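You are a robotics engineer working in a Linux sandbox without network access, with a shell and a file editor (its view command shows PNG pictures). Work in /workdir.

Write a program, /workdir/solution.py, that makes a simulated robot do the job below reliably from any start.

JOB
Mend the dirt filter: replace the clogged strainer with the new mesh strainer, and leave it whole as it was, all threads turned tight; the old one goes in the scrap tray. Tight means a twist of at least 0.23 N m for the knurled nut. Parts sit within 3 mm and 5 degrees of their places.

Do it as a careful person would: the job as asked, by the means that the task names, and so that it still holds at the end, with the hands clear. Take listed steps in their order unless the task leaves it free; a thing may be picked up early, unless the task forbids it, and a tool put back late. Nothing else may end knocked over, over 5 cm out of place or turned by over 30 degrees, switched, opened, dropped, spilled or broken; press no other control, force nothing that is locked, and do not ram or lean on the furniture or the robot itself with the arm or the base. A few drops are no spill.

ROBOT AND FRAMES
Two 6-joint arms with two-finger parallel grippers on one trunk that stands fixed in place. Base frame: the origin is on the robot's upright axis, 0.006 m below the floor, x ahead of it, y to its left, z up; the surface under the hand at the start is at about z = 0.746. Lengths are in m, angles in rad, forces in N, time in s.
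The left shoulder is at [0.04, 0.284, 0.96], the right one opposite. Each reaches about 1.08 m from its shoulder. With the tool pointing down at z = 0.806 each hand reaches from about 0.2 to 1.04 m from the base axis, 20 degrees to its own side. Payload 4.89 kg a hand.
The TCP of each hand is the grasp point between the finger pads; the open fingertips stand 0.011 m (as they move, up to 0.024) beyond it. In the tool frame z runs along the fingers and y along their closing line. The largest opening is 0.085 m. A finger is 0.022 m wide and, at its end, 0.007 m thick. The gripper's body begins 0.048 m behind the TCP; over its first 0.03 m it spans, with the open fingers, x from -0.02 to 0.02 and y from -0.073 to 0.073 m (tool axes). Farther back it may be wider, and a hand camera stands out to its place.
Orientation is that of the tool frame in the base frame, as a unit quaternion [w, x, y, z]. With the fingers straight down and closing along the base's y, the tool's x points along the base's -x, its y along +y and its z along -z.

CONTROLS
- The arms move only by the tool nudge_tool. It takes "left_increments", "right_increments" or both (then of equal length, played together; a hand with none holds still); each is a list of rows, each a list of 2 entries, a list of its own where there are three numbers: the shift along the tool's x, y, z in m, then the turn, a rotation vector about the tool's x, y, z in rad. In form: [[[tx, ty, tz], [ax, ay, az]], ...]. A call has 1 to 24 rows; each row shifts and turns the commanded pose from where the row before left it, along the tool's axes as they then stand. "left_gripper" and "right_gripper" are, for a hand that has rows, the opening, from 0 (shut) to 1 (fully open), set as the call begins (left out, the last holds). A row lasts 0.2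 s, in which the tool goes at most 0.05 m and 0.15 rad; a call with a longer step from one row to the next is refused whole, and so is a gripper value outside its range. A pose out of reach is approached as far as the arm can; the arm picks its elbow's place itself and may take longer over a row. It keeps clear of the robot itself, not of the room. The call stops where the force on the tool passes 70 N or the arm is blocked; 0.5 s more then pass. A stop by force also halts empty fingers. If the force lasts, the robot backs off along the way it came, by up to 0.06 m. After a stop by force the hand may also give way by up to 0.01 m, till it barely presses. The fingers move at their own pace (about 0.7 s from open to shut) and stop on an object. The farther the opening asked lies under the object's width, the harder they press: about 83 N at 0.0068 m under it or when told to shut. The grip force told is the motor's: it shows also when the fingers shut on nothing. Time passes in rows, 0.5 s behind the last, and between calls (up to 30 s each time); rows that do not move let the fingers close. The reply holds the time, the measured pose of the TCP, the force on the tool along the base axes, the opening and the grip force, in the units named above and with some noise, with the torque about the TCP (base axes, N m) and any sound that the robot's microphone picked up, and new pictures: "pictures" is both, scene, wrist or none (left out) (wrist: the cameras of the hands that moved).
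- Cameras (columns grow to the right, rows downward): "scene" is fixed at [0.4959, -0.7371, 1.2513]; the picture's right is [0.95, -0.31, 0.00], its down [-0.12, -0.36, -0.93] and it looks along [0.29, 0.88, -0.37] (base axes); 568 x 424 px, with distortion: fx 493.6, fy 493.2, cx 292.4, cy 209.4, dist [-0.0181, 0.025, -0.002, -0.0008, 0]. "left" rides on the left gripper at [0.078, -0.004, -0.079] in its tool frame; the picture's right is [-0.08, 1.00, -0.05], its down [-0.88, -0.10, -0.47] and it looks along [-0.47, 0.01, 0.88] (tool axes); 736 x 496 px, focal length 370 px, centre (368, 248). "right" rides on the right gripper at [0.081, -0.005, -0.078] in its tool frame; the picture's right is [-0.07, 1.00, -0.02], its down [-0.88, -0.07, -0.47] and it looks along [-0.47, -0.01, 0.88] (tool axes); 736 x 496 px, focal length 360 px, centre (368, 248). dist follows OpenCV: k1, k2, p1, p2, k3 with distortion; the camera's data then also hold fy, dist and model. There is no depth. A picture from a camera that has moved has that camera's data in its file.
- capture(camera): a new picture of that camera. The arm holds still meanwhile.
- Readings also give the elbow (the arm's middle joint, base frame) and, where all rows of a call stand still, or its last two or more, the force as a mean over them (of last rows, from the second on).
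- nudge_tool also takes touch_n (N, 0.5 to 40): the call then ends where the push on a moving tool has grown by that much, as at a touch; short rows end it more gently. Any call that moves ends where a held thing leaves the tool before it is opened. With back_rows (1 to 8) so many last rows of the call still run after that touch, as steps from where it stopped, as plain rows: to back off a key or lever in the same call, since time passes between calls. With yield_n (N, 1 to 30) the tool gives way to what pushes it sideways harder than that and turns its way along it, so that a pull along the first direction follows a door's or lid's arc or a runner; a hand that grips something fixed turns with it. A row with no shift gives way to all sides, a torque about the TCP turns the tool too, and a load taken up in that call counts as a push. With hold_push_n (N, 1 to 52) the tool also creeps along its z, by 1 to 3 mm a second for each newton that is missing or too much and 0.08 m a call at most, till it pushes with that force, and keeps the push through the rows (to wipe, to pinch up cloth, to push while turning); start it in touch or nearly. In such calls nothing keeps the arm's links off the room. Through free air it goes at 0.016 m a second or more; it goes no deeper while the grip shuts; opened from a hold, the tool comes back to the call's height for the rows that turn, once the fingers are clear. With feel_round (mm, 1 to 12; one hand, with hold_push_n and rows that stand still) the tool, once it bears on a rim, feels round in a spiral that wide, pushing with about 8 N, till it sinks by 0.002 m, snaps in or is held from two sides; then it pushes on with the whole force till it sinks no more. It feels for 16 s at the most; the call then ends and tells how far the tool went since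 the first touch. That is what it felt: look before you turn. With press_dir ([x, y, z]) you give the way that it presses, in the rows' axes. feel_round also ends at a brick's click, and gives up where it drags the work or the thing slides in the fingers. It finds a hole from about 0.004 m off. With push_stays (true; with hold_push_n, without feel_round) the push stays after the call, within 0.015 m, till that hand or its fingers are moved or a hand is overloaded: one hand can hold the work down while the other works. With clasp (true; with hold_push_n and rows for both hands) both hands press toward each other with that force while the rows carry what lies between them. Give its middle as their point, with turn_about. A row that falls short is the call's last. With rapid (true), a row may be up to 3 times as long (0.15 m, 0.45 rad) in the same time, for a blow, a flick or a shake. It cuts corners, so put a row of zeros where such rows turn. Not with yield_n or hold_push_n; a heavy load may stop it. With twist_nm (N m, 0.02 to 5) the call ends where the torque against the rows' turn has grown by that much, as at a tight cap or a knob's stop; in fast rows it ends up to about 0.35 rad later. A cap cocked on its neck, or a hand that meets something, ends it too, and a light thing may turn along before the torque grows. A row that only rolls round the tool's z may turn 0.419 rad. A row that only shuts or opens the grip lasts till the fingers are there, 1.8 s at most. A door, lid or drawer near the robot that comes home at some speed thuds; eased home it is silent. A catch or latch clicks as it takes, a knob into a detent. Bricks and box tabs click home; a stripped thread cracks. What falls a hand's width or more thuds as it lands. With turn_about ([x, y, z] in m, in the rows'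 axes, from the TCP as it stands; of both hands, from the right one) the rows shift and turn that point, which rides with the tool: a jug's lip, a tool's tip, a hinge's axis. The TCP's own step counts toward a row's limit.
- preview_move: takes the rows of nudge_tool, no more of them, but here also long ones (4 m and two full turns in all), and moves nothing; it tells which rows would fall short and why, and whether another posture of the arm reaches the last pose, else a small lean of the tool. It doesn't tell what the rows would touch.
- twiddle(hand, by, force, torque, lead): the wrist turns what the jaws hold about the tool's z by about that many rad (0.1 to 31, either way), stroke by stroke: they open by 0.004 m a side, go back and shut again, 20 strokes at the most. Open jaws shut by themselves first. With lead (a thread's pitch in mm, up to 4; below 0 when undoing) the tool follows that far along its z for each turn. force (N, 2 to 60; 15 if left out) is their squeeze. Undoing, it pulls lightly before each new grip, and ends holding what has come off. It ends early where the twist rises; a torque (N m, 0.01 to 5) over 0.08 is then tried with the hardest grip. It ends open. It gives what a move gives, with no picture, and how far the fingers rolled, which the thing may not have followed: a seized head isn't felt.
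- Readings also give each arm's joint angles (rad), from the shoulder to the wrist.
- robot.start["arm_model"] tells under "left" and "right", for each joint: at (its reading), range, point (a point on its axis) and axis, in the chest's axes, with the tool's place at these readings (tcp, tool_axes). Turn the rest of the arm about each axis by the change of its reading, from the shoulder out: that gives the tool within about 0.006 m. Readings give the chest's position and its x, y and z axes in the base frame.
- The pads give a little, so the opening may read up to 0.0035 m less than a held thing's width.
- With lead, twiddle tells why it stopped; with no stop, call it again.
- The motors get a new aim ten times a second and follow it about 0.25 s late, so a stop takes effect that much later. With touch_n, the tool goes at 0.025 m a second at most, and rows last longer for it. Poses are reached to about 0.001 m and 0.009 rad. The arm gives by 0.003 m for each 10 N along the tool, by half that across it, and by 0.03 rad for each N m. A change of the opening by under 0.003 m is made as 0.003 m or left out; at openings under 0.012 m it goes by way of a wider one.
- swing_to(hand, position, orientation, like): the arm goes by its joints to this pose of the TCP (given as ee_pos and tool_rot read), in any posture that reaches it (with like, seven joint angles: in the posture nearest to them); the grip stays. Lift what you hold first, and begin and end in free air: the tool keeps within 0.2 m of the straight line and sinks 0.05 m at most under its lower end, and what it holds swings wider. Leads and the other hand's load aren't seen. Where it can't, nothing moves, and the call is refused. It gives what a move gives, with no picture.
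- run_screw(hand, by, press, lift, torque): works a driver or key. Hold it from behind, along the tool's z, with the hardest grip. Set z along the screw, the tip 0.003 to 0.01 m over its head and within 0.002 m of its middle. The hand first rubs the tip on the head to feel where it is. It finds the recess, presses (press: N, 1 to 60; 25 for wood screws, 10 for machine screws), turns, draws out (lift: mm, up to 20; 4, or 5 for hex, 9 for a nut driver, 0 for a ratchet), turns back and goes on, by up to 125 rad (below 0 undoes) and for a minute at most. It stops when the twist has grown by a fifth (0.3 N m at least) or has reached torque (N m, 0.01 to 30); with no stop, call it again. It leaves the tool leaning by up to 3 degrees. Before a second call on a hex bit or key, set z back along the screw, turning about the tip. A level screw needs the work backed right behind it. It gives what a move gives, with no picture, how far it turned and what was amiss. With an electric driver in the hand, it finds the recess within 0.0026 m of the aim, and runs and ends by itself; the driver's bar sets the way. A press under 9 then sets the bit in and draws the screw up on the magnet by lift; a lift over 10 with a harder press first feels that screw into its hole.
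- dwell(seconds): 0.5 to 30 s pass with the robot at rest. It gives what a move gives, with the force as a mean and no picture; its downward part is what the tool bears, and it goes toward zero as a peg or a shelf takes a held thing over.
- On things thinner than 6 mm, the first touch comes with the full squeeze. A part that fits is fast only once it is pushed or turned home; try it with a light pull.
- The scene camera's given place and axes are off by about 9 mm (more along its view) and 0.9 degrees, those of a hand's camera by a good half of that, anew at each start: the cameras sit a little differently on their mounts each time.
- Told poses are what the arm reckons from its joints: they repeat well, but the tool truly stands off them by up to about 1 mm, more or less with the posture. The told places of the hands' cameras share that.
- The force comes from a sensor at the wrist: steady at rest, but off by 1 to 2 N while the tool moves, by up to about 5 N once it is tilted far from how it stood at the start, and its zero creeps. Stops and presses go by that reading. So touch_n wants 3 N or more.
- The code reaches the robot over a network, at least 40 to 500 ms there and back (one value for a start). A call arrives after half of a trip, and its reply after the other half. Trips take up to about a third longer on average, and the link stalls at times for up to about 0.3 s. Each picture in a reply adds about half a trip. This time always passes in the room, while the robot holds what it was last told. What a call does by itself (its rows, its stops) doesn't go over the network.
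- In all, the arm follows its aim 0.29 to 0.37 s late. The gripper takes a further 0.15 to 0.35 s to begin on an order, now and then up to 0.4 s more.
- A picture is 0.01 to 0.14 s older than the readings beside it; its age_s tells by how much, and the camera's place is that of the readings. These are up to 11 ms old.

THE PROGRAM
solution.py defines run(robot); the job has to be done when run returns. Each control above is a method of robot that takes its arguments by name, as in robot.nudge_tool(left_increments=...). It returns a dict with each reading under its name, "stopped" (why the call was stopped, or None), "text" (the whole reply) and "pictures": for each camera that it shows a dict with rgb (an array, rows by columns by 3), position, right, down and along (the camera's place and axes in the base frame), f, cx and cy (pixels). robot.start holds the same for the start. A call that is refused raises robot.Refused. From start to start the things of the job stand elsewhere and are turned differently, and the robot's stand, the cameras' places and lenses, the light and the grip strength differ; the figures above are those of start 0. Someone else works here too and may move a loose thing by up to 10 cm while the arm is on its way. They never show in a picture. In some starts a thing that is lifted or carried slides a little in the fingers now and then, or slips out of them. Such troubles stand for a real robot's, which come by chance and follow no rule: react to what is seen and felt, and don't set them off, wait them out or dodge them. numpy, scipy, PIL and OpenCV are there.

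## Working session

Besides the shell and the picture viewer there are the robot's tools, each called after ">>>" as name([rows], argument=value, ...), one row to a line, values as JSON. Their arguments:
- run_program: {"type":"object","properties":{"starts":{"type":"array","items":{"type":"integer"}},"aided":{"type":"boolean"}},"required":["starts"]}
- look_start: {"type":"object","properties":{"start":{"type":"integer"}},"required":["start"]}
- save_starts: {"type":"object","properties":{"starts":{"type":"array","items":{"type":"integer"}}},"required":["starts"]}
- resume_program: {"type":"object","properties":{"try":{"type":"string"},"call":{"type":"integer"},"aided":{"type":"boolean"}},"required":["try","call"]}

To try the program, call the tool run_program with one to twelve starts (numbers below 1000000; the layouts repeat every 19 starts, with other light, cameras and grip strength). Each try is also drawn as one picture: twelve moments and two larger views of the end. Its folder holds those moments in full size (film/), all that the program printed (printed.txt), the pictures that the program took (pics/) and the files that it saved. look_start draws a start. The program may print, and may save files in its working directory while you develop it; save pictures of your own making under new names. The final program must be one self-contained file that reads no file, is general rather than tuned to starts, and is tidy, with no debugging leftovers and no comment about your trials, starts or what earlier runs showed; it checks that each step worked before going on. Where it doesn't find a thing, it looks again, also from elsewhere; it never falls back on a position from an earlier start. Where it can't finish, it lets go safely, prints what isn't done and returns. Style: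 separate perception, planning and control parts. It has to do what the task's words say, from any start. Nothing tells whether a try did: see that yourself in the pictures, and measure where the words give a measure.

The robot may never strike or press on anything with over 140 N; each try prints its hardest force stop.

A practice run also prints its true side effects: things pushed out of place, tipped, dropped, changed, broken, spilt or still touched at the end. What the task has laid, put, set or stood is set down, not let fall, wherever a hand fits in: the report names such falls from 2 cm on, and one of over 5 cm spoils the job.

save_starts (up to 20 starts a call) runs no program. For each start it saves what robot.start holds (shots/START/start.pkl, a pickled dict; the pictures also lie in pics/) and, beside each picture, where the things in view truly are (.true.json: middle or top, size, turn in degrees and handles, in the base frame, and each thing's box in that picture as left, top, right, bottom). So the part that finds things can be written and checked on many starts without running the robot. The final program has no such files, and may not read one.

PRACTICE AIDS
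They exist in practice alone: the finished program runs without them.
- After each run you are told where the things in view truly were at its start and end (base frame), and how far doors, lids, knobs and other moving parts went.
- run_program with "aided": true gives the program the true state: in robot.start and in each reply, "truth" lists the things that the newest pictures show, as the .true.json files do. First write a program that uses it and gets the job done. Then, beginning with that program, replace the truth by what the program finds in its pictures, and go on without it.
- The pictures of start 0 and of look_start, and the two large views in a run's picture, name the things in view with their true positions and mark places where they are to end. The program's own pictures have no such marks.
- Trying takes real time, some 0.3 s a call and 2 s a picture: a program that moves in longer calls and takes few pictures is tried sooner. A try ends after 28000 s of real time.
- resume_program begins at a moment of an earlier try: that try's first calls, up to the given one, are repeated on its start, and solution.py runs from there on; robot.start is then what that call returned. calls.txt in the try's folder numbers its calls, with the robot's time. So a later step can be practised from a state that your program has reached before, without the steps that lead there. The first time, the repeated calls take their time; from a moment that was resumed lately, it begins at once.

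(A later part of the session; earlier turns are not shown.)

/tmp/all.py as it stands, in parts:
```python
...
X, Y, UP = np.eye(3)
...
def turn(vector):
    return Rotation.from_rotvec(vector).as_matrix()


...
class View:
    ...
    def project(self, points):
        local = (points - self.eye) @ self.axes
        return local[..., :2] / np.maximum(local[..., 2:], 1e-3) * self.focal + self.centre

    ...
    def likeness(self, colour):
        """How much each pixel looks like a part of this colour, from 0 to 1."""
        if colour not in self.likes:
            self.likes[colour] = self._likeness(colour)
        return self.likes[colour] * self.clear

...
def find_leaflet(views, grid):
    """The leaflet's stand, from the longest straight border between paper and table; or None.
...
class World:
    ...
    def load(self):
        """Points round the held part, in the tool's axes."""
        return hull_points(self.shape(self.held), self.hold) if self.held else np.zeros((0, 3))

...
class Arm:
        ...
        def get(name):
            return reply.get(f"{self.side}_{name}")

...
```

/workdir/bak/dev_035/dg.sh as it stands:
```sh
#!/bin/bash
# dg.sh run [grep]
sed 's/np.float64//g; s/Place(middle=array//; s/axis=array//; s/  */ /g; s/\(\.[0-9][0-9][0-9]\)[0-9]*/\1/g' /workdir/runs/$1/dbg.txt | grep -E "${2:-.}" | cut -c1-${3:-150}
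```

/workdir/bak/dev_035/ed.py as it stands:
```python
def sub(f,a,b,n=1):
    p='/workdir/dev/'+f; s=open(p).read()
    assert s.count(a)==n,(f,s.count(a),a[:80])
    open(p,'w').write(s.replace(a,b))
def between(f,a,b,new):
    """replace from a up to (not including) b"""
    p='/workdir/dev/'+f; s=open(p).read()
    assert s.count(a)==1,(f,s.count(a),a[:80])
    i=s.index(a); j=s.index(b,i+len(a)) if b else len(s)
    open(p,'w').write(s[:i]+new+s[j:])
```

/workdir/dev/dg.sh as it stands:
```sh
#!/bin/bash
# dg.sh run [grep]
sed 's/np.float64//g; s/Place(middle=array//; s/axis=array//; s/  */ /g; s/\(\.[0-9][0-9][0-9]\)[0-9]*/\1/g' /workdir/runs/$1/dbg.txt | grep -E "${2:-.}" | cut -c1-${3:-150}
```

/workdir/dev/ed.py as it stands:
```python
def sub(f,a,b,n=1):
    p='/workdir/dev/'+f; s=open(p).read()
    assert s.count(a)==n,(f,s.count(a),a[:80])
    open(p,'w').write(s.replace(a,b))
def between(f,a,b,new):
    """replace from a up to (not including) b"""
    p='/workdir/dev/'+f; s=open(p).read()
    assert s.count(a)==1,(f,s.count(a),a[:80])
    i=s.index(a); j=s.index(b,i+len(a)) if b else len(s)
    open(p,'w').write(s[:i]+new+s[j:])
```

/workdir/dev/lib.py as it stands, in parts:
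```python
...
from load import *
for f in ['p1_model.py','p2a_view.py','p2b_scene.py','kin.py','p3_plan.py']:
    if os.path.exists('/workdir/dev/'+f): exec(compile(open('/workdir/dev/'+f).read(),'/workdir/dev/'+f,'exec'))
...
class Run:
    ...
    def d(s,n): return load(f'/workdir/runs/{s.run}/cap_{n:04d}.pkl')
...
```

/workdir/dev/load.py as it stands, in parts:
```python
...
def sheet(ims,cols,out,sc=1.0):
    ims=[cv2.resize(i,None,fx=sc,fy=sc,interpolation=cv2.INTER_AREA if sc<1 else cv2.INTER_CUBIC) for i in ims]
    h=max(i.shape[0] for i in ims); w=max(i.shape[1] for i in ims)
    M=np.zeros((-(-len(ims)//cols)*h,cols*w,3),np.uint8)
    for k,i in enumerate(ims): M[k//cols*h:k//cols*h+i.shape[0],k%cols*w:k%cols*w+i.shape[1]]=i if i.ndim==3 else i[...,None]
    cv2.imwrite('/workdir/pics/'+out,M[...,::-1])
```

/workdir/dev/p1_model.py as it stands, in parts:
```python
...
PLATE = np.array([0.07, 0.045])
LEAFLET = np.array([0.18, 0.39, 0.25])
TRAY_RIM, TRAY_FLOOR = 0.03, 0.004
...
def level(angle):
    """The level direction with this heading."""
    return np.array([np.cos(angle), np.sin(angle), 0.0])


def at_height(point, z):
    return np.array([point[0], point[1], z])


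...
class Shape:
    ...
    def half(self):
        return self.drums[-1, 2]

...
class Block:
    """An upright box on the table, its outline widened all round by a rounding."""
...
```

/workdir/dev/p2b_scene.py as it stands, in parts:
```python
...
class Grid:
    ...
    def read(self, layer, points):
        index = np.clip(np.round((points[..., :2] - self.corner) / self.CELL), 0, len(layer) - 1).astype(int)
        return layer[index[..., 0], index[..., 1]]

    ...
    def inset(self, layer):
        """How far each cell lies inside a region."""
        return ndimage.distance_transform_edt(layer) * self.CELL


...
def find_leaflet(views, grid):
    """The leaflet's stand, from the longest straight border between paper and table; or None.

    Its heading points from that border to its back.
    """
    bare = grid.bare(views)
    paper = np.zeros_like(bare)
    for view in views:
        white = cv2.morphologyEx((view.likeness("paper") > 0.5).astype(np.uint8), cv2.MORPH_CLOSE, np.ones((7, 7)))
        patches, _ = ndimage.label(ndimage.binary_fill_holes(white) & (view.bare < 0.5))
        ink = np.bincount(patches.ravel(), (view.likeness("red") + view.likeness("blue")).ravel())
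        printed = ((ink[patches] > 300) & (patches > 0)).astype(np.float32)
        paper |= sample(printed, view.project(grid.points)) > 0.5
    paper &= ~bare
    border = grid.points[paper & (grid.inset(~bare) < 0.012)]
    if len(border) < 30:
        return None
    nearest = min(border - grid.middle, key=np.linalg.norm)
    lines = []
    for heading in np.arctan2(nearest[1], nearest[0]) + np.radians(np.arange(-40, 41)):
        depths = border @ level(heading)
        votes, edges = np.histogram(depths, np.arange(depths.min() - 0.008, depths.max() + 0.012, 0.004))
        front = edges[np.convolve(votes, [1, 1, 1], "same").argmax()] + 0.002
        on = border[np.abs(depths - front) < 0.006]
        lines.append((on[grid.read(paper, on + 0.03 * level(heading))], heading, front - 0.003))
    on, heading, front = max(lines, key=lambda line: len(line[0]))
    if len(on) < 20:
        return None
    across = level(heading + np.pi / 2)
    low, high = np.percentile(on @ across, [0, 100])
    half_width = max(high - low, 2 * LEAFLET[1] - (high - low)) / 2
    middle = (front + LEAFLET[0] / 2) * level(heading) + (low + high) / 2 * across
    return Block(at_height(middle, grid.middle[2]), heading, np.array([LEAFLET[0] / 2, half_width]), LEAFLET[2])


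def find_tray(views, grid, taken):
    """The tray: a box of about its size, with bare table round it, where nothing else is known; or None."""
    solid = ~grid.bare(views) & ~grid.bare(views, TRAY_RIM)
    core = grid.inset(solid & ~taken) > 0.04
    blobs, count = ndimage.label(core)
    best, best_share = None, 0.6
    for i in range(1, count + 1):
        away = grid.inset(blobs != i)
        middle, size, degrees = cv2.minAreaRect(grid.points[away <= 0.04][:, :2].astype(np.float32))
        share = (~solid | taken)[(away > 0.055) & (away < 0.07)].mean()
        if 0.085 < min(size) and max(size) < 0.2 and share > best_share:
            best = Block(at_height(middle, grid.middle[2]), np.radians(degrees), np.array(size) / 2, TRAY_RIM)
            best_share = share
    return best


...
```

>>> run_program(starts=[46,40,47], aided=true)

```text
start 46: the program ran to its end; ended at 540 s after 267 calls; force stops 0; side effects: none; picture: runs/037_start46/film.png
truly, at the start (base frame, m): mesh strainer middle [0.739, -0.006, 0.777], turned -53.0 degrees; filter bowl middle [0.62, 0.044, 0.829], turned -85.0 degrees; magnet ring middle [0.62, 0.044, 0.875], turned -85.0 degrees; knurled nut middle [0.62, 0.044, 0.89], turned -80.0 degrees; scrap tray top [0.58, 0.264, 0.753], turned -88.0 degrees; scrap tray middle [0.58, 0.264, 0.763], turned -88.0 degrees
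truly, at the end (base frame, m): mesh strainer middle [0.739, -0.006, 0.777], turned -53.0 degrees; swirl insert middle [0.491, 0.115, 0.759], turned -85.0 degrees; filter bowl middle [0.621, -0.116, 0.788], turned -85.0 degrees; magnet ring middle [0.621, -0.116, 0.834], turned -85.0 degrees; knurled nut middle [0.506, 0.019, 0.756], turned -42.0 degrees; clogged strainer middle [0.58, 0.26, 0.781], turned -84.0 degrees; scrap tray top [0.58, 0.264, 0.753], turned -88.0 degrees
Stopped: the fingers cannot get at the new strainer. Not done: fit the new strainer; fit the insert; fit the bowl; fit the ring; screw the nut on tight.

start 40: the program ran to its end; ended at 886 s after 493 calls; force stops 0; side effects: none; picture: runs/037_start40/film.png
truly, at the start (base frame, m): mesh strainer middle [0.515, -0.237, 0.782], turned -13.0 degrees; filter bowl middle [0.633, -0.093, 0.841], turned -95.0 degrees; magnet ring middle [0.633, -0.093, 0.893], turned -95.0 degrees; knurled nut middle [0.633, -0.093, 0.909], turned -95.0 degrees; scrap tray top [0.628, 0.135, 0.754], turned -92.0 degrees; scrap tray middle [0.628, 0.135, 0.766], turned -92.0 degrees
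truly, at the end (base frame, m): mesh strainer middle [0.633, -0.093, 0.828], turned -13.0 degrees; filter bowl middle [0.632, -0.093, 0.841], turned -94.0 degrees; magnet ring middle [0.632, -0.093, 0.893], turned -94.0 degrees; knurled nut middle [0.633, -0.093, 0.909], turned 35.0 degrees; clogged strainer middle [0.631, 0.135, 0.786], turned -94.0 degrees; scrap tray top [0.628, 0.135, 0.754], turned -92.0 degrees
The nut is on its seat and bore 0.66 N m.
The filter is mended.

start 47: the program ran to its end; ended at 1020 s after 519 calls; force stops 0; side effects: none; picture: runs/037_start47/film.png
truly, at the start (base frame, m): mesh strainer middle [0.447, -0.184, 0.763], turned 33.0 degrees; filter bowl middle [0.576, -0.18, 0.821], turned -94.0 degrees; magnet ring middle [0.576, -0.18, 0.872], turned -94.0 degrees; knurled nut middle [0.576, -0.18, 0.888], turned 49.0 degrees; scrap tray top [0.575, 0.066, 0.735], turned -92.0 degrees
truly, at the end (base frame, m): mesh strainer middle [0.576, -0.18, 0.809], turned 33.0 degrees; filter bowl middle [0.576, -0.18, 0.821], turned -91.0 degrees; magnet ring middle [0.576, -0.18, 0.872], turned -82.0 degrees; knurled nut middle [0.576, -0.18, 0.888], turned -48.0 degrees; clogged strainer middle [0.575, 0.063, 0.767], turned -94.0 degrees; scrap tray top [0.575, 0.066, 0.735], turned -92.0 degrees
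Trouble: the part slipped out of the fingers.
The nut is on its seat and bore 0.62 N m.
The filter is mended.
```

```bash
cd /workdir/dev && ./dg.sh 037_start46 '.' 400; head -30 ../runs/037_start46/stack.txt; ./dg.sh 037_start40 'CPU|push|SLID|!!'; ./dg.sh 037_start47 'CPU|TROUBLE|search|closer|!!|JUMP|set down' 200
```

```text
[0 0s] limits [('RLIMIT_AS', (-1, -1)), ('RLIMIT_CPU', (-1, -1)), ('RLIMIT_DATA', (-1, -1)), ('RLIMIT_RSS', (-1, -1))]
[31 48s] calib [0.620 0.044 0.897] 0.237 [-2.7 -4.7 4.9 11.3 1. 12.5]
[34 56s] calib [0.620 0.044 0.897] 0.178 [(-0.002), (-0.005), (0.004), (0.007), (0.000), (0.009)]
[34 56s] scale 0.943
[44 69s] search new strainer ([ 0.737, -0.006, 0.776]), ([-0.011, 0.010, 0.999])) 0.787 ERR [-1.1 -0.2 -0.7] tilt 1/0
[44 69s] CPU 19.67 rss MB 888
[54 111s] closer new strainer ([ 0.738, -0.006, 0.777]), ([0., 0., 1.])) 0.914 ERR [-0.5 -0.7 0.1] tilt 0/0
[58 122s] table 0.749 0.748 0.941 Block(foot=array([0.577, 0.259 , 0.749]), heading=(1.570), half=array([0.07 , 0.057]), height=0.03, rounding=0.0) Block(foot=array([ 0.911 , -0.056, 0.749]), heading=(0.199), half=array([0.09 , 0.211]), height=(0.25), rounding=0.0)
[70 144s] on rod nut 0.304 0.955 ERR [0.3 0. 0.6] tilt 0/0
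[74 152s] felt nut -0.1
[82 172s] unscrew 0.001 [-0.2 0.2 2.7] 0 0.029
[89 191s] unscrew 0.002 [-2.3 1.4 0.3] -0.02 0.029
[95 209s] unscrew 0.003 [0.2 0.1 0.5] -0.02 0.029
[101 228s] unscrew 0.004 [-0.5 -0.3 2.6] -0.02 0.029
[110 249s] unscrew 0.006 [ 0.1 -0.2 2.3] -0.03 0.028
[116 269s] unscrew 0.006 [-0.1 0.6 2.1] -0.02 0.029
[118 270s] JUMP knurled nut since 70 [0.62, 0.044, 0.89] -> [0.62, 0.044, 0.896] 0
[118 270s] hold nut [ 0.1 0.1 19.9] 0.92 seen [-1.147 -0.390 1.183] 0 0.029 24.5 ERR [0.3 0.1 0.3] tilt 0/0
[125 291s] unscrew 0.006 [-0.3 -0.1 2.7] -0.01 0.029
[127 292s] hold nut [-0.2 0.4 19.5] 0.91 seen [-0.626 0.024 0.652] -4.337e-19 0.029 25.1 ERR [0.2 0.5 0.7] tilt 0/0
[133 302s] in hand nut [-0.584 -0. 1.356] 1.272e-14 0.957 ERR [-0.2 0.6 1. ] tilt 0/0
[136 309s] set down nut [1.002 0.706 0.388] ([0.505, 0.019 , 0.756]), ([-0.001, 0.001, 1. ]))
[144 326s] felt bowl -1.042
[156 348s] on rod bowl with ring -0.059 0.938 ERR [ 0.2 -0.2 6.9] tilt 0/0
[164 360s] hold bowl [-0.2 -0.1 26.8] 0.69 seen [-1.6 0.1 1.9] -4.337e-19 0.052 24.6 ERR [-0.2 -0.2 6.9] tilt 0/0
[169 370s] in hand bowl [-0.473 0. 0.472] 6.361e-15 0.904 ERR [-0.1 -0.2 7.5] tilt 0/0
[172 375s] set down bowl [0.656 0.127 0.258] ([ 0.620, -0.116 , 0.794]), ([-0.001 , -0.000, 1. ]))
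[187 402s] on rod insert 0.481 0.954 ERR [ 0.2 -0.2 0.3] tilt 0/0
[194 413s] hold insert [-0.4 -0.2 24.8] 0.83 seen [-1.1 -0.1 1.8] -8.674e-19 0.022 24.9 ERR [-0.2 0.1 -0.2] tilt 0/0
[203 423s] in hand insert [-0.181 0. 0.015] 6.362e-15 1.0 ERR [0.6 0. 0.6] tilt 1/0
[203 423s] on rod old strainer -0.842 0.947 ERR [ 0.1 0.2 -0.6] tilt 0/0
[207 430s] in hand insert [-0.094 -0. 0.446] 1.272e-14 1.0 ERR [ 0.4 -0.2 0.3] tilt 0/0
[210 434s] set down insert [0.985 1.154 0.038] ([0.490, 0.114 , 0.759]), ([-0.000, -0.000, 1. ]))
[225 461s] on rod old strainer -0.005 0.930 ERR [-0.3 -0.1 0.2] tilt 0/0
[231 472s] hold old strainer [ 1.4 -0.4 33. ] 0.74 seen [-1.8 -0.1 1.8] 0 0.033 24.5 ERR [-0.5 -0.5 0.2] tilt 0/0
[236 483s] in hand old strainer [-0.639 0. 0.752] 1.272e-14 0.882 ERR [-1.3 -0.2 -0.5] tilt 0/0
[239 488s] set down old strainer [ 0.964 0.999 -0.249] ([0.577, 0.259 , 0.781]), ([0.002, 0.001, 1. ]))
[253 514s] closer old strainer ([0.579, 0.259, 0.780]), ([0.001, 0.004, 1. ])) 0.964 ERR [-0.7 -0.4 -0.7] tilt 0/0
Timeout (0:00:20)!
Thread 0x00007f83804b8780 (most recent call first):
  File "solution.py", line 2009 in nudge_tool
  File "solution.py", line 1264 in _send
  File "solution.py", line 1298 in follow
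  File "solution.py", line 1303 in move
  File "solution.py", line 1412 in circle_nut
  File "solution.py", line 1383 in __init__
  File "solution.py", line 1819 in look_about
  File "solution.py", line 1829 in persist
  File "solution.py", line 1977 in run
  File "solution.py", line 2041 in run
  File "<frozen runpy>", line 88 in _run_code
  File "<frozen runpy>", line 203 in _run_module_as_main
Timeout (0:00:20)!
Thread 0x00007f83804b8780 (most recent call first):
  File "solution.py", line 2009 in nudge_tool
  File "solution.py", line 1264 in _send
  File "solution.py", line 1359 in rest
  File "solution.py", line 1347 in view
  File "solution.py", line 1425 in view
  File "solution.py", line 1439 in look_from
  File "solution.py", line 1444 in look_over
[0 0s] limits [('RLIMIT_AS', (-1, -1)), ('RLIMIT_CPU', (-1, -1)), ('RLIMIT_DATA', (-1, -1)), ('RLIMIT_RSS', (-1, -1))]
[288 509s] push new strainer 0.2 [0.012 0.412] [ 0.4 -0.6 0. ]
[333 577s] push insert 0.1 [-0.323 -0.180] [ 0.4 -0.9 0.7]
[377 646s] push bowl -0 [-0.01 0.357] [ 0.4 -1.2 -1.9]
[423 716s] push nut -0.6 [-0.265 0.264] [-0.4 -1.2 0.1]
[0 0s] limits [('RLIMIT_AS', (-1, -1)), ('RLIMIT_CPU', (-1, -1)), ('RLIMIT_DATA', (-1, -1)), ('RLIMIT_RSS', (-1, -1))]
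[44 73s] search new strainer ([ 0.447, -0.184, 0.762]), ([0., 0., 1.])) 0.782 ERR [ 0.4 -0.8 -0.7] tilt 0/0
[55 102s] closer new strainer ([ 0.447, -0.184, 0.762]), ([0., 0., 1.])) 0.875 ERR [ 0.5 -0.5 -0.7] tilt 0/0
[113 256s] JUMP knurled nut since 71 [0.576, -0.18, 0.888] -> [0.576, -0.18, 0.894] 0
[122 272s] set down nut [ 0.592 -0.591 0.378] ([ 0.696, -0.244, 0.740]), ([ 0.002, -0.000, 1. ]))
[150 326s] !! call [0.576, -0.180, 0.918] stopped in row 6 (right hand): the held thing left the tool; the commanded pose is now the None []
[150 326s] TROUBLE the part slipped out of the fingers
[186 395s] set down bowl [ 0.727 1.132 -0.135] ([ 0.446, -0.074, 0.783]), ([-0.002, -0.000, 1. ]))
[223 455s] set down insert [ 1.484 -0.615 0.077] ([ 0.711, -0.104, 0.743]), ([0.002, 0.000, 1. ]))
[252 509s] set down old strainer [ 1.091 -0.054 -0.316] ([0.574, 0.062, 0.767]), ([-0.002, -0.000, 1. ]))
[266 536s] closer old strainer ([0.575, 0.062, 0.766]), ([0.000, 0.005, 1. ])) 0.859 ERR [ 0.8 -0.5 -0.3] tilt 0/0
```

```bash
cd /workdir/dev && cat > t5.py <<'E'
from lib import *
import sys
R=Run(sys.argv[1]); w=R.w
ims=[]
for n in R.ns:
    v=R.v(n)
    if v.pos[2]-w.floor>0.29:
        b=find_leaflet([v],w.grid); T=v.d['truth'].get('leaflet')
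        print(n,v.pos,b and (b.foot,round(b.heading,2),b.half),T and (T['centre'],T.get('turn'),T.get('size')))
        im=v.d['pic']['rgb'].copy(); im[v.bare>0.5]=im[v.bare>0.5]*[0.7,1,0.7]
        if b:
            p=v.project(b.foot+np.array([[1,1,0],[1,-1,0],[-1,-1,0],[-1,1,0]])*[*b.half,0]@turn(UP*b.heading).T)
            cv2.polylines(im,[p.astype(np.int32)],True,(255,0,0),2)
        ims.append(im)
sheet(ims[-9:],3,'a.png',0.6)
E
python3 t5.py 037_start46
```

```text
4 [ 0.5502 -0.0797  1.15  ] None None
38 [0.5046 0.1287 1.0691] None ([0.916, -0.056, 0.881], None, [0.418, 0.192, 0.264])
41 [ 0.472  -0.0385  1.0687] None ([0.916, -0.056, 0.881], None, [0.418, 0.192, 0.264])
44 [ 0.6787 -0.0606  1.0692] (array([ 0.9765, -0.2181,  0.7491]), np.float64(1.17), array([0.09 , 0.319])) ([0.916, -0.056, 0.881], None, [0.418, 0.192, 0.264])
62 [ 0.5061 -0.0181  1.0693] None ([0.916, -0.056, 0.881], None, [0.418, 0.192, 0.264])
148 [ 0.5067 -0.018   1.0684] (array([0.9498, 0.1028, 0.7491]), np.float64(-1.07), array([0.09  , 0.3276])) ([0.916, -0.056, 0.881], None, [0.418, 0.192, 0.264])
179 [ 0.5066 -0.0176  1.0686] (array([0.9073, 0.0889, 0.7491]), np.float64(-1.06), array([0.09 , 0.341])) ([0.916, -0.056, 0.881], None, [0.418, 0.192, 0.264])
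217 [ 0.5068 -0.0173  1.0693] None ([0.916, -0.056, 0.881], None, [0.418, 0.192, 0.264])
256 [0.4539 0.3273 1.0694] None ([0.916, -0.056, 0.881], None, [0.418, 0.192, 0.264])
259 [0.4295 0.1778 1.0696] None ([0.916, -0.056, 0.881], None, [0.418, 0.192, 0.264])
262 [0.6363 0.1546 1.0696] None ([0.916, -0.056, 0.881], None, [0.418, 0.192, 0.264])
265 [ 0.5058 -0.0181  1.0699] (array([0.9464, 0.1027, 0.7491]), np.float64(-1.18), array([0.09  , 0.2846])) ([0.916, -0.056, 0.881], None, [0.418, 0.192, 0.264])
```

View /workdir/pics/a.png

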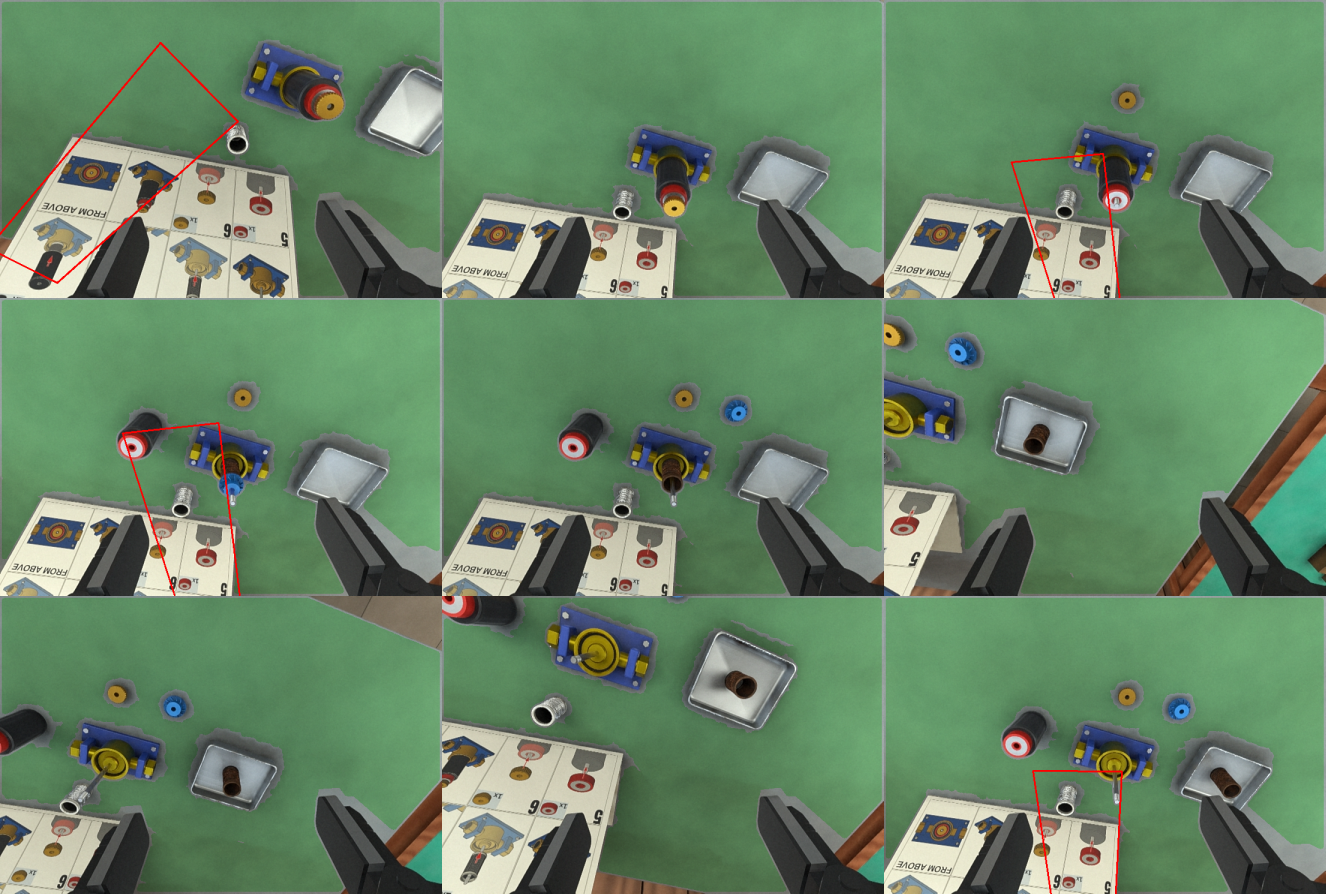

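```bash
cd /workdir/dev && cat > t6.py <<'E'
from lib import *
seen={}
for r in sorted(glob.glob('/workdir/runs/0[23]*')):
    fs=sorted(glob.glob(r+'/cap_*.pkl'))
    if not fs: continue
    st=int(r.split('start')[1]); L=[]
    for f in fs[::4]+fs[-1:]:
        T=pickle.load(open(f,'rb'))['truth']
        if not isinstance(T,dict): continue
        t=T.get('leaflet')
        if t and 'filter bowl' in T:
            k=(tuple(t['centre']),t.get('yaw'),tuple(t['size']))
            if not L: fb=T['filter bowl']['centre']
            if k not in L: L.append(k); ex=t
    if L: seen.setdefault(st,[fb]); seen[st]+=[k for k in L if k not in seen[st]]
for k in sorted(seen): print(k,seen[k])
print(ex)
E
python3 t6.py; ls /workdir/runs | tr '\n' ' '; du -sh /workdir/runs; df -h /workdir | tail -1
```

```text
0 [[0.774, 0.0, 0.837], ((1.089, -0.043, 0.884), -94.0, (0.439, 0.201, 0.278))]
21 [[0.463, -0.026, 0.78], ((0.96, -0.116, 0.885), -87.0, (0.428, 0.196, 0.271))]
22 [[0.661, -0.082, 0.83], ((0.952, -0.211, 0.865), -95.0, (0.411, 0.189, 0.26))]
23 [[0.68, -0.053, 0.82], ((1.06, -0.055, 0.878), -108.0, (0.451, 0.207, 0.285)), ((1.114, -0.087, 0.878), -93.0, (0.451, 0.207, 0.285)), ((1.121, -0.091, 0.878), -90.0, (0.451, 0.207, 0.285))]
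24 [[0.637, -0.157, 0.831], ((0.863, -0.205, 0.878), -98.0, (0.427, 0.196, 0.27))]
25 [[0.671, -0.141, 0.818], ((0.936, -0.163, 0.875), -95.0, (0.434, 0.199, 0.274))]
26 [[0.694, -0.087, 0.833], ((0.98, -0.196, 0.876), -95.0, (0.416, 0.191, 0.263))]
27 [[0.62, 0.044, 0.829], ((0.916, -0.056, 0.881), -79.0, (0.418, 0.192, 0.264))]
28 [[0.576, -0.18, 0.821], ((0.941, -0.275, 0.858), -88.0, (0.4, 0.184, 0.253))]
29 [[0.636, -0.005, 0.826], ((0.92, -0.05, 0.876), -87.0, (0.445, 0.204, 0.281)), ((0.965, -0.05, 0.876), -83.0, (0.445, 0.204, 0.281))]
30 [[0.853, -0.085, 0.821], ((1.152, -0.176, 0.857), -88.0, (0.389, 0.178, 0.246))]
31 [[0.539, -0.054, 0.825], ((0.86, -0.013, 0.88), -103.0, (0.44, 0.202, 0.278))]
34 [[0.688, -0.132, 0.834], ((1.019, -0.001, 0.876), -100.0, (0.414, 0.19, 0.262))]
37 [[0.842, -0.059, 0.833], ((1.124, -0.177, 0.873), -102.0, (0.414, 0.19, 0.261))]
40 [[0.633, -0.093, 0.841], ((0.96, -0.116, 0.885), -87.0, (0.428, 0.196, 0.271))]
46 [[0.62, 0.044, 0.829], ((0.916, -0.056, 0.881), -79.0, (0.418, 0.192, 0.264))]
47 [[0.576, -0.18, 0.821], ((0.941, -0.274, 0.858), -88.0, (0.4, 0.184, 0.253))]
{'name': 'leaflet', 'centre': [0.941, -0.274, 0.858], 'size': [0.4, 0.184, 0.253], 'yaw': -88.0, 'tilt': 0, 'foot_top_z': [0.732, 0.984], 'n': 16, 'held': False}
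002_start0 003_start0 004_start0 005_start0 006_start0 007_start0 008_start0 009_start0 010_start0 011_start0 012_start0 013_start0 014_start28 014_start30 014_start31 014_start32 014_start34 014_start36 015_start21 016_start21 017_start21 018_start21 018_start22 019_start22 020_start22 021_start22 022_start22 023_start21 024_start21 025_start21 026_start21 027_start22 028_start21 029_start22 030_start21 031_start0 031_start21 031_start22 031_start23 032_start21 033_start0 034_start22 034_start23 034_start24 034_start25 034_start26 034_start27 034_start28 034_start29 034_start30 034_start31 034_start34 034_start37 035_start23 035_start24 035_start26 035_start29 035_start30 035_start31 035_start37 036_start38 036_start39 036_start40 036_start41 036_start44 036_start46 036_start47 036_start51 036_start52 036_start53 036_start54 036_start55 037_start40 037_start46 037_start47 3.2G	/workdir/runs
/dev/vda        252G  4.6G   77G   6% /
```

```bash
cd /workdir/dev && python3 - <<'E'
from ed import *
between('p2b_scene.py','''    nearest = min(border - grid.middle, key=np.linalg.norm)''','''def find_tray''','''    lines = []
    for heading in np.radians(np.arange(-40, 41)):
        depths = border @ level(heading)
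        votes, edges = np.histogram(depths, np.arange(depths.min() - 0.008, depths.max() + 0.012, 0.004))
        front = edges[np.convolve(votes, [1, 1, 1], "same").argmax()] + 0.002
        on = border[np.abs(depths - front) < 0.006]
        behind = grid.read(paper, on + np.outer([0.025, 0.05], level(heading))[:, None]).all(0)
        lines.append((on[behind], heading, front - 0.003))
    on, heading, front = max(lines, key=lambda line: len(line[0]))
    if len(on) < 25:
        return None
    back, across = level(heading), level(heading + np.pi / 2)
    low, high = np.percentile(on @ across, [0, 100])
    span = np.arange(min(low, high - LEAFLET[1]), max(high, low + LEAFLET[1]), grid.CELL)
    open_ground = span[grid.read(bare, (front + 0.02) * back + np.outer(span, across))]
    low, high = max([span[0], *open_ground[open_ground < low]]), min([span[-1], *open_ground[open_ground > high]])
    middle = (front + LEAFLET[0] / 2) * back + (low + high) / 2 * across
    return Block(at_height(middle, grid.middle[2]), heading, np.array([LEAFLET[0], high - low]) / 2, LEAFLET[2])


''')
sub('p2b_scene.py','''    """The leaflet's stand, from the longest straight border between paper and table; or None.

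    Its heading points from that border to its back.
''','''    """The leaflet's stand, from the longest straight border between paper and table; or None.

    It faces the robot, and its heading points from that border to its back.
''')
sub('p1_model.py','LEAFLET = np.array([0.18, 0.39, 0.25])','LEAFLET = np.array([0.2, 0.46, 0.28])')
E
cat > t5.py <<'E'
from lib import *
import sys
for r in sorted(sum([glob.glob(f'/workdir/runs/{a}*') for a in sys.argv[1:]],[])):
    try: R=Run(r.split('/')[-1])
    except Exception as e: continue
    w=R.w; out=[]; vs=[]
    for n in R.ns[1:]:
        d=pickle.load(open(f'{r}/cap_{n:04d}.pkl','rb'))
        if d['last']['right_ee_pos'][2]-w.floor>0.29: vs.append(R.v(n))
    Tl=R.d(R.ns[-1])['truth'].get('leaflet')
    for views in [vs[:3]]+[[v] for v in vs]:
        b=find_leaflet(views,w.grid); T=views[-1].d['truth'].get('leaflet') or Tl
        if not b: out.append('-'); continue
        if not T: out.append('?'); continue
        h=np.radians(T['yaw']+90); c=np.array(T['centre']); ac=level(h+np.pi/2)
        f=b.foot-b.half[0]*level(b.heading); e=[f+s*b.half[1]*level(b.heading+np.pi/2) for s in (-1,1)]
        out.append('(%d %d° %d %d)'%(1000*((f-c)@level(h)+T['size'][1]/2),np.degrees(b.heading-h),1000*(-(e[0]-c)@ac-T['size'][0]/2),1000*((e[1]-c)@ac-T['size'][0]/2)))
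    print(r[-11:],' '.join(out))
E
python3 t5.py 034 035 037
```

```text
034_start22 - - - - - - - - - - - - - - - (2 0° 12 31) - - - -
034_start23 (108 -22° -242 458) - - - - - - - - - - - - - - - - (2 -1° -11 45) - - - - - - - - - -
034_start25 (344 -6° 159 167) - - - - - - - - - (4 0° 23 12) - - - - -
034_start26 - - - - - - - - - - - - - - - - - - - - -
034_start27 (327 -6° 144 163) - - - - - - - - - - - - - - -
034_start28 - - - - - - - - - - - - - - - - - - - - (3 0° 7 32) - - - - - - - (2 -1° 7 27) - - -
034_start29 (191 -4° 56 102) - - - - - - - - - - - - - - - - - - - - - (0 0° 14 20) - - - - - - - - - - - - -
034_start30 - - - - - - - - - - - - - - - - - - - -
034_start31 - - - - - - - - - - - - - - - - -
034_start34 - - - - - - - - - - - - - - - -
034_start37 - - - - - - - - - - - - - - - - - - - - (2 0° 8 52) - - - - - (1 0° 38 32) - - - - - - - - - -
035_start23 (98 -20° -232 458) - - - - - - - - - - - - - -
035_start24 (4 0° 8 14) - - - - - - - - - - - - - -
035_start26 - - - - - - - - - - - - - - -
035_start29 - - - - - - - - - - - - - - -
035_start30 - - - - - - - - - - - - - - - - - - - - - - - -
035_start31 - - - - - - - - - - - - - - -
035_start37 - - - - - - - - - - - - - - - -
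037_start40 - - - - - - - - - - - - - - -
037_start46 (6 -20° -217 20) - - - - - - - - - - -
037_start47 - - - - - - - - - - - - - - - -
```

```bash
cd /workdir/dev && for r in ../runs/03[457]*; do echo $r $(grep '] table' $r/dbg.txt | sed 's/.*rounding=0.0) //; s/np.float64//g' | cut -c1-150); done; cat > t7.py <<'E'
from lib import *
import sys
ims=[]
for r in sys.argv[1:]:
    R=Run(r); w=R.w; k=0
    for n in R.ns[1:]:
        v=R.v(n)
        if v.pos[2]-w.floor>0.29:
            k+=1
            if k in (3,4):
                ims.append(v.d['pic']['rgb']); ims.append((np.dstack([v.likeness('paper'),v.bare*0.5,v.likeness('red')+v.likeness('blue')]).clip(0,1)*255).astype(np.uint8))
            if k==4: break
sheet(ims,4,'a.png',0.5)
E
python3 t7.py 035_start23 035_start26 035_start30 037_start46 037_start47
```

```text
../runs/034_start22 Block(foot=array([ 0.9522, -0.2095, 0.7356]), heading=(-0.08183476340166045), half=array([0.09 , 0.2109]), height=(0.25), rounding=0.0)
../runs/034_start23 Block(foot=array([1.2083, 0.1626, 0.7363]), heading=(-1.1026834381800061), half=array([0.09 , 0.286]), height=(0.25), rounding=0.0)
../runs/034_start24
../runs/034_start25 Block(foot=array([ 0.9331, -0.1637, 0.7382]), heading=(-0.08220215952697776), half=array([0.09 , 0.2257]), height=(0.25), rounding=0.0)
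../runs/034_start26 Block(foot=array([ 0.9802, -0.1963, 0.7458]), heading=(-0.08726646259971627), half=array([0.09 , 0.2132]), height=(0.25), rounding=0.0)
../runs/034_start27 Block(foot=array([ 0.9105, -0.0562, 0.7495]), heading=(0.20597345191293115), half=array([0.09 , 0.2118]), height=(0.25), rounding=0.0)
../runs/034_start28 Block(foot=array([ 1.171 , -0.2747, 0.7321]), heading=(-0.11320500167088204), half=array([0.09 , 0.3169]), height=(0.25), rounding=0.0)
../runs/034_start29 Block(foot=array([ 1.1927, -0.072 , 0.7357]), heading=(0.2449786631268639), half=array([0.09 , 0.3832]), height=(0.25), rounding=0.0)
../runs/034_start30 Block(foot=array([ 1.1612, -0.1776, 0.7352]), heading=(0.05235987755982995), half=array([0.09 , 0.2029]), height=(0.25), rounding=0.0)
../runs/034_start31 Block(foot=array([ 1.0867, -0.0046, 0.7412]), heading=(0.17996462439748873), half=array([0.09 , 0.3305]), height=(0.25), rounding=0.0)
../runs/034_start34 Block(foot=array([1.2892, 0.05 , 0.7456]), heading=(0.13706617431018756), half=array([0.09 , 0.3033]), height=(0.25), rounding=0.0)
../runs/034_start37 Block(foot=array([ 1.1228, -0.1736, 0.7431]), heading=(-0.22146110356120696), half=array([0.09 , 0.2104]), height=(0.25), rounding=0.0)
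../runs/035_start23 Block(foot=array([ 1.0558, -0.0443, 0.7364]), heading=(-0.3102852142606122), half=array([0.09 , 0.2324]), height=(0.25), rounding=0.0)
../runs/035_start24 Block(foot=array([ 0.8601, -0.204 , 0.7434]), heading=(-0.14173987099358942), half=array([0.09 , 0.2224]), height=(0.25), rounding=0.0)
../runs/035_start26 Block(foot=array([ 0.9758, -0.1949, 0.7458]), heading=(-0.06981317007977325), half=array([0.09 , 0.2082]), height=(0.25), rounding=0.0)
../runs/035_start29 Block(foot=array([ 0.9094, -0.0539, 0.7357]), heading=(0.07740445911743676), half=array([0.09 , 0.2257]), height=(0.25), rounding=0.0)
../runs/035_start30 Block(foot=array([1.4267, 0.0966, 0.7351]), heading=(0.07079977310516147), half=array([0.09 , 0.3248]), height=(0.25), rounding=0.0)
../runs/035_start31 Block(foot=array([ 0.846 , -0.0435, 0.741 ]), heading=(-0.22146110356120685), half=array([0.09 , 0.2062]), height=(0.25), rounding=0.0)
../runs/035_start37 Block(foot=array([ 1.1258, -0.175 , 0.7429]), heading=(-0.21608497229678664), half=array([0.09 , 0.2129]), height=(0.25), rounding=0.0)
../runs/037_start40 Block(foot=array([ 1.01 , -0.2906, 0.75 ]), heading=(1.089831640235156), half=array([0.09 , 0.2826]), height=(0.25), rounding=0.0)
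../runs/037_start46 Block(foot=array([ 0.911 , -0.0567, 0.7491]), heading=(0.19957750675703934), half=array([0.09 , 0.2118]), height=(0.25), rounding=0.0)
../runs/037_start47 Block(foot=array([ 0.9474, -0.2992, 0.7323]), heading=(0.06908664752673827), half=array([0.09 , 0.2096]), height=(0.25), rounding=0.0)
```

View /workdir/pics/a.png

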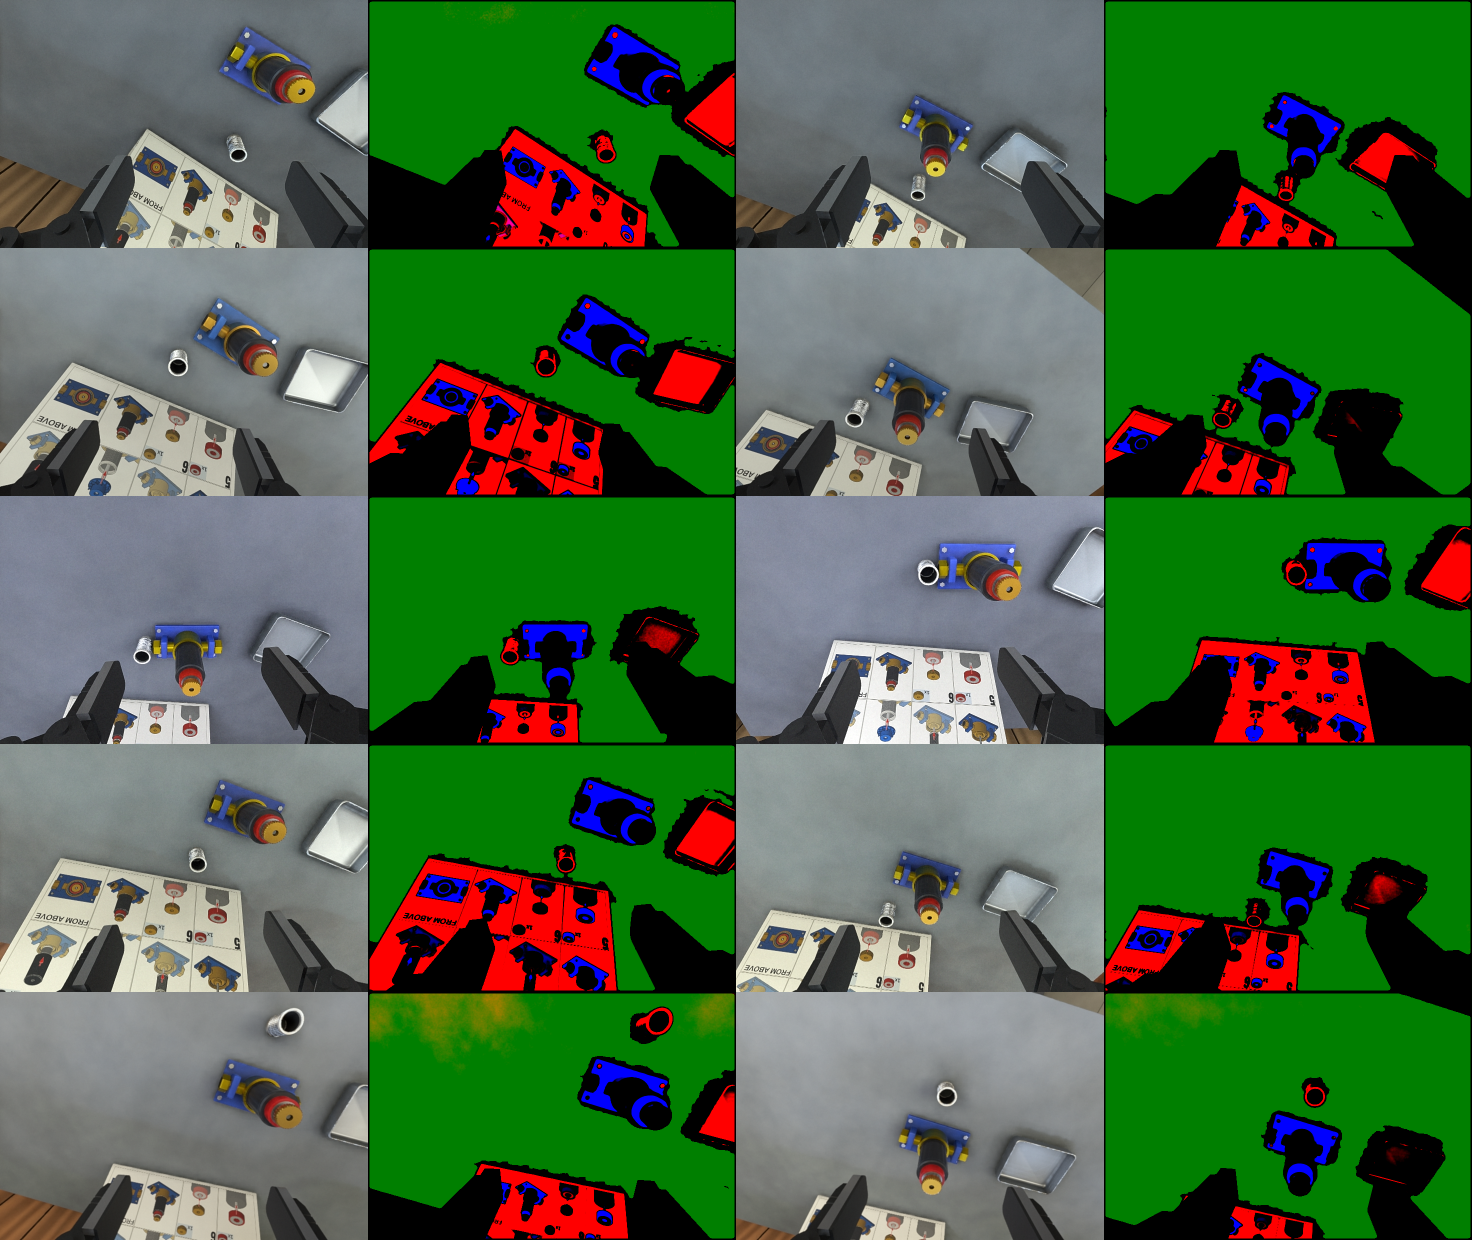

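```bash
cd /workdir/dev && python3 - <<'E'
from ed import *
between('p2b_scene.py','''    paper &= ~bare
''','''    back, across = level''','''    paper &= ~bare
    border, lines = grid.points[paper & (grid.inset(paper) < 0.008)], []
    for heading in np.radians(np.arange(-40, 41)):
        probes = border + np.outer([-0.035, -0.02, 0.025, 0.05], level(heading))[:, None]
        edge = border[grid.read(bare, probes[:2]).any(0) & grid.read(paper, probes[2:]).all(0)]
        depths = edge @ level(heading)
        for front in depths[::4]:
            on = np.abs(depths - front) < 0.004
            lines.append((edge[on], heading, depths[on].mean() - 0.004))
    lines = sorted((line for line in lines if len(line[0]) > 15), key=lambda line: -len(line[0]))
    foremost = (line for line in lines if (grid.points[paper] @ level(line[1]) < line[2] - 0.01).sum() < 150)
    on, heading, front = next(foremost, [None] * 3)
    if on is None:
        return None
''')
E
python3 t5.py 034 035 037
```

```text
034_start22 (1 0° 13 20) - - (1 0° 13 20) (4 0° 13 30) (3 0° 13 25) (3 0° 23 25) (0 0° 14 24) - - (0 0° 47 26) (3 0° 13 25) (1 0° 19 19) (1 0° 23 20) (1 0° 13 20) (0 0° 12 26) (3 0° 13 30) (0 0° 29 24) (3 0° 13 20) -
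034_start23 (4 0° 0 9) (9 0° 4 24) - (4 0° 0 9) (8 0° 33 30) (8 0° 38 30) (7 0° 4 34) - (4 0° -3 12) - - (4 0° 4 4) - - - (4 0° 5 28) (3 0° 2 6) (1 0° -5 39) - - - (2 -1° 1 7) (4 -1° 16 7) (4 -1° 11 12) - - - -
034_start25 (2 0° 13 17) (2 0° 23 17) (0 1° 29 125) (2 0° 14 21) (5 -1° 14 136) (3 0° 13 17) (3 0° 23 22) (4 0° 13 22) - (3 0° 23 17) (0 0° 24 11) - (-2 3° 19 130) (3 0° 14 136) (3 0° 13 17) (2 0° 49 116)
034_start26 (2 0° 14 19) - - (2 0° 14 139) - - - - - - (1 0° 44 34) - - - - - (2 0° 14 39) - (-548 -6° 144 220) - -
034_start27 (0 0° 14 27) (0 0° 217 39) - (0 0° 19 37) (0 0° 14 32) (0 0° 15 36) (0 0° 14 32) (0 0° 15 36) (5 2° 64 36) - (0 0° 44 32) (0 0° 14 32) (0 0° 15 36) (0 0° 20 36) (0 0° 14 37) (2 2° 20 41)
034_start28 (1 0° 11 18) (6 1° 61 23) - (1 0° 11 18) (2 0° 11 33) (2 0° 12 27) (2 0° 11 23) (2 0° 12 22) - - (2 0° 61 18) (2 0° 12 17) (3 0° 12 17) (2 0° 11 23) (2 0° 17 17) (1 0° 56 18) (0 0° 6 28) (3 0° 12 27) (2 0° 16 23) (2 0° 56 18) (0 0° 6 28) (3 0° 12 17) (2 0° 17 17) (1 0° 56 23) (0 0° 6 28) (2 0° 12 22) (1 0° 16 18) (1 0° 57 17) (0 0° 6 28) (2 0° 12 17) (2 0° 12 32) (2 0° 57 32)
034_start29 (2 0° 12 7) (0 -1° 17 22) - (2 0° 12 7) (6 0° 12 17) (-6 -8° -190 27) (0 -1° 12 17) (0 -1° 12 22) - - (2 0° 17 27) (0 -1° 12 27) (0 -2° 11 22) (0 -1° 12 17) (0 -1° 17 27) - (3 0° 12 7) (1 0° 17 17) (1 0° 12 17) - (2 0° 13 11) (3 0° 15 14) (0 0° 14 15) - - (3 0° 19 35) - - (8 -2° 11 28) - - - - - - -
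034_start30 (8 1° 31 24) (8 1° 71 24) (6 0° 71 24) (8 1° 31 29) (2 1° 11 154) (7 1° 16 29) (5 -1° 21 24) (7 1° 16 29) (7 1° 16 29) - - (5 0° 71 24) (8 1° 16 24) (5 -1° 21 29) (8 1° 16 24) (5 0° 71 24) (9 1° 71 24) (3 0° 16 64) (8 1° 16 29) (9 1° 66 29)
034_start31 (4 0° 14 20) - - (4 0° 14 25) (15 0° 35 144) (13 0° 35 144) (15 0° 35 174) (15 0° 36 173) - - (3 0° 16 18) (15 0° 36 173) - - (3 2° 9 25) (15 0° 35 174) -
034_start34 (5 0° 18 27) (5 0° 38 27) - (5 0° 20 60) - - (7 0° 12 53) (9 0° 15 49) (-2 -4° 7 32) - (4 0° 15 155) (9 0° 15 50) (9 0° 15 50) (9 0° 20 49) (8 0° 12 53) -
034_start37 (1 0° 24 21) (-1 0° 29 26) (1 0° 28 32) - (0 0° 14 26) (1 0° 24 26) (1 0° 24 21) (1 0° 14 26) (1 0° 14 21) (3 0° 49 21) (2 0° 141 39) (1 0° 44 21) (1 0° 14 26) (1 0° 24 31) (1 0° 24 26) (2 0° 18 32) (1 0° 24 26) (0 0° 24 31) (0 0° 14 26) (0 0° 26 49) (0 0° 9 46) (0 0° 29 26) (0 0° 32 28) (0 0° 24 71) (1 0° 49 21) (1 0° 14 26) (0 0° 39 26) - - - (4 0° 49 21) (1 0° 141 69) (2 0° 49 21) - - (2 0° 14 31) (1 0° 29 21)
035_start23 (1 0° -1 10) (1 -1° 4 24) - (1 0° -1 10) (3 0° 35 33) - - - - - (1 0° 6 2) - - - -
035_start24 (0 0° 8 19) (1 0° 23 24) (1 0° 13 24) (0 0° 8 19) (1 0° 18 29) (1 0° 18 24) (1 0° 18 29) (1 0° 13 24) (2 0° 44 43) (2 0° 33 24) (0 0° 33 34) (1 0° 13 14) (1 0° 13 19) (1 0° 13 29) (1 0° 18 19)
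035_start26 (2 0° 14 34) - - (2 0° 14 139) - - - - - - (2 0° 44 34) - - - -
035_start29 (0 0° 17 7) (-5 -2° 16 22) - (1 0° 12 7) (1 0° 12 17) (2 3° 22 16) (1 0° 12 22) (1 0° 12 22) - - (0 0° 17 22) (1 0° 12 17) (0 0° 12 22) (0 0° 12 17) (1 0° 12 22)
035_start30 (4 -1° 26 19) (4 -1° 71 24) - (5 -1° 26 29) (3 0° 16 159) (5 -1° 26 24) (5 -1° 21 24) (4 -1° 16 24) (4 -1° 26 24) - - (4 0° 76 19) (7 1° 21 24) (5 -1° 21 24) (5 -1° 26 29) (4 -1° 26 24) (4 -1° 21 24) - (5 0° 61 19) (7 1° 21 19) (-7 -8° -67 39) - (5 0° 86 164) (5 -1° 21 24)
035_start31 (4 0° 8 21) - - (3 0° 14 25) (16 0° 36 143) (16 0° 40 144) (16 0° 36 183) (15 0° 40 174) - - (4 0° 16 13) (16 0° 31 178) (15 0° 36 183) (17 0° 36 178) (14 0° 40 139)
035_start37 (5 0° 26 28) (2 -1° 26 39) (6 0° 23 32) - (3 0° 23 32) (6 0° 18 27) (6 0° 23 27) (6 0° 23 27) (6 0° 18 27) (5 0° 53 21) (5 0° 146 44) (3 0° 43 22) (5 0° 23 32) (6 0° 23 32) (5 0° 23 27) (6 0° 13 22)
037_start40 (3 0° 23 23) (5 0° 23 23) - (6 0° 12 78) (5 0° 23 23) (5 0° 18 23) (5 0° 22 24) (5 0° 18 23) - (1 -1° 32 24) (2 0° 32 29) (4 0° 22 24) (5 0° 18 23) (5 0° 23 18) (7 0° 28 28)
037_start46 (0 0° 14 22) (1 0° 44 22) (1 0° 15 31) (0 0° 14 27) (1 0° 15 31) (1 0° 15 26) (1 0° 15 26) (1 0° 15 36) (2 0° 65 31) - (0 0° 49 27) (1 0° 15 21)
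037_start47 (2 0° 12 32) (4 0° 22 37) - (2 0° 12 147) - - - - - (4 0° 82 147) - (3 0° 22 37) - - - -
```

```bash
cd /workdir/dev && cat > t7.py <<'E'
from lib import *
import sys
ims=[]
for a in sys.argv[1:]:
    r,ks=a.split(':'); ks=[int(x) for x in ks.split(',')]
    R=Run(r); w=R.w; k=0
    for n in R.ns[1:]:
        d=R.d(n)
        if d['pos'][2]-w.floor>0.29:
            k+=1
            if k in ks:
                v=R.v(n)
                ims.append(v.d['pic']['rgb']); ims.append((np.dstack([v.likeness('paper'),v.bare*0.5,v.likeness('red')+v.likeness('blue')]).clip(0,1)*255).astype(np.uint8))
sheet(ims,4,'a.png',0.5)
E
python3 t7.py 034_start26:5,18 034_start29:5 035_start30:20 035_start31:5 035_start23:6
```

```text
(no output)
```

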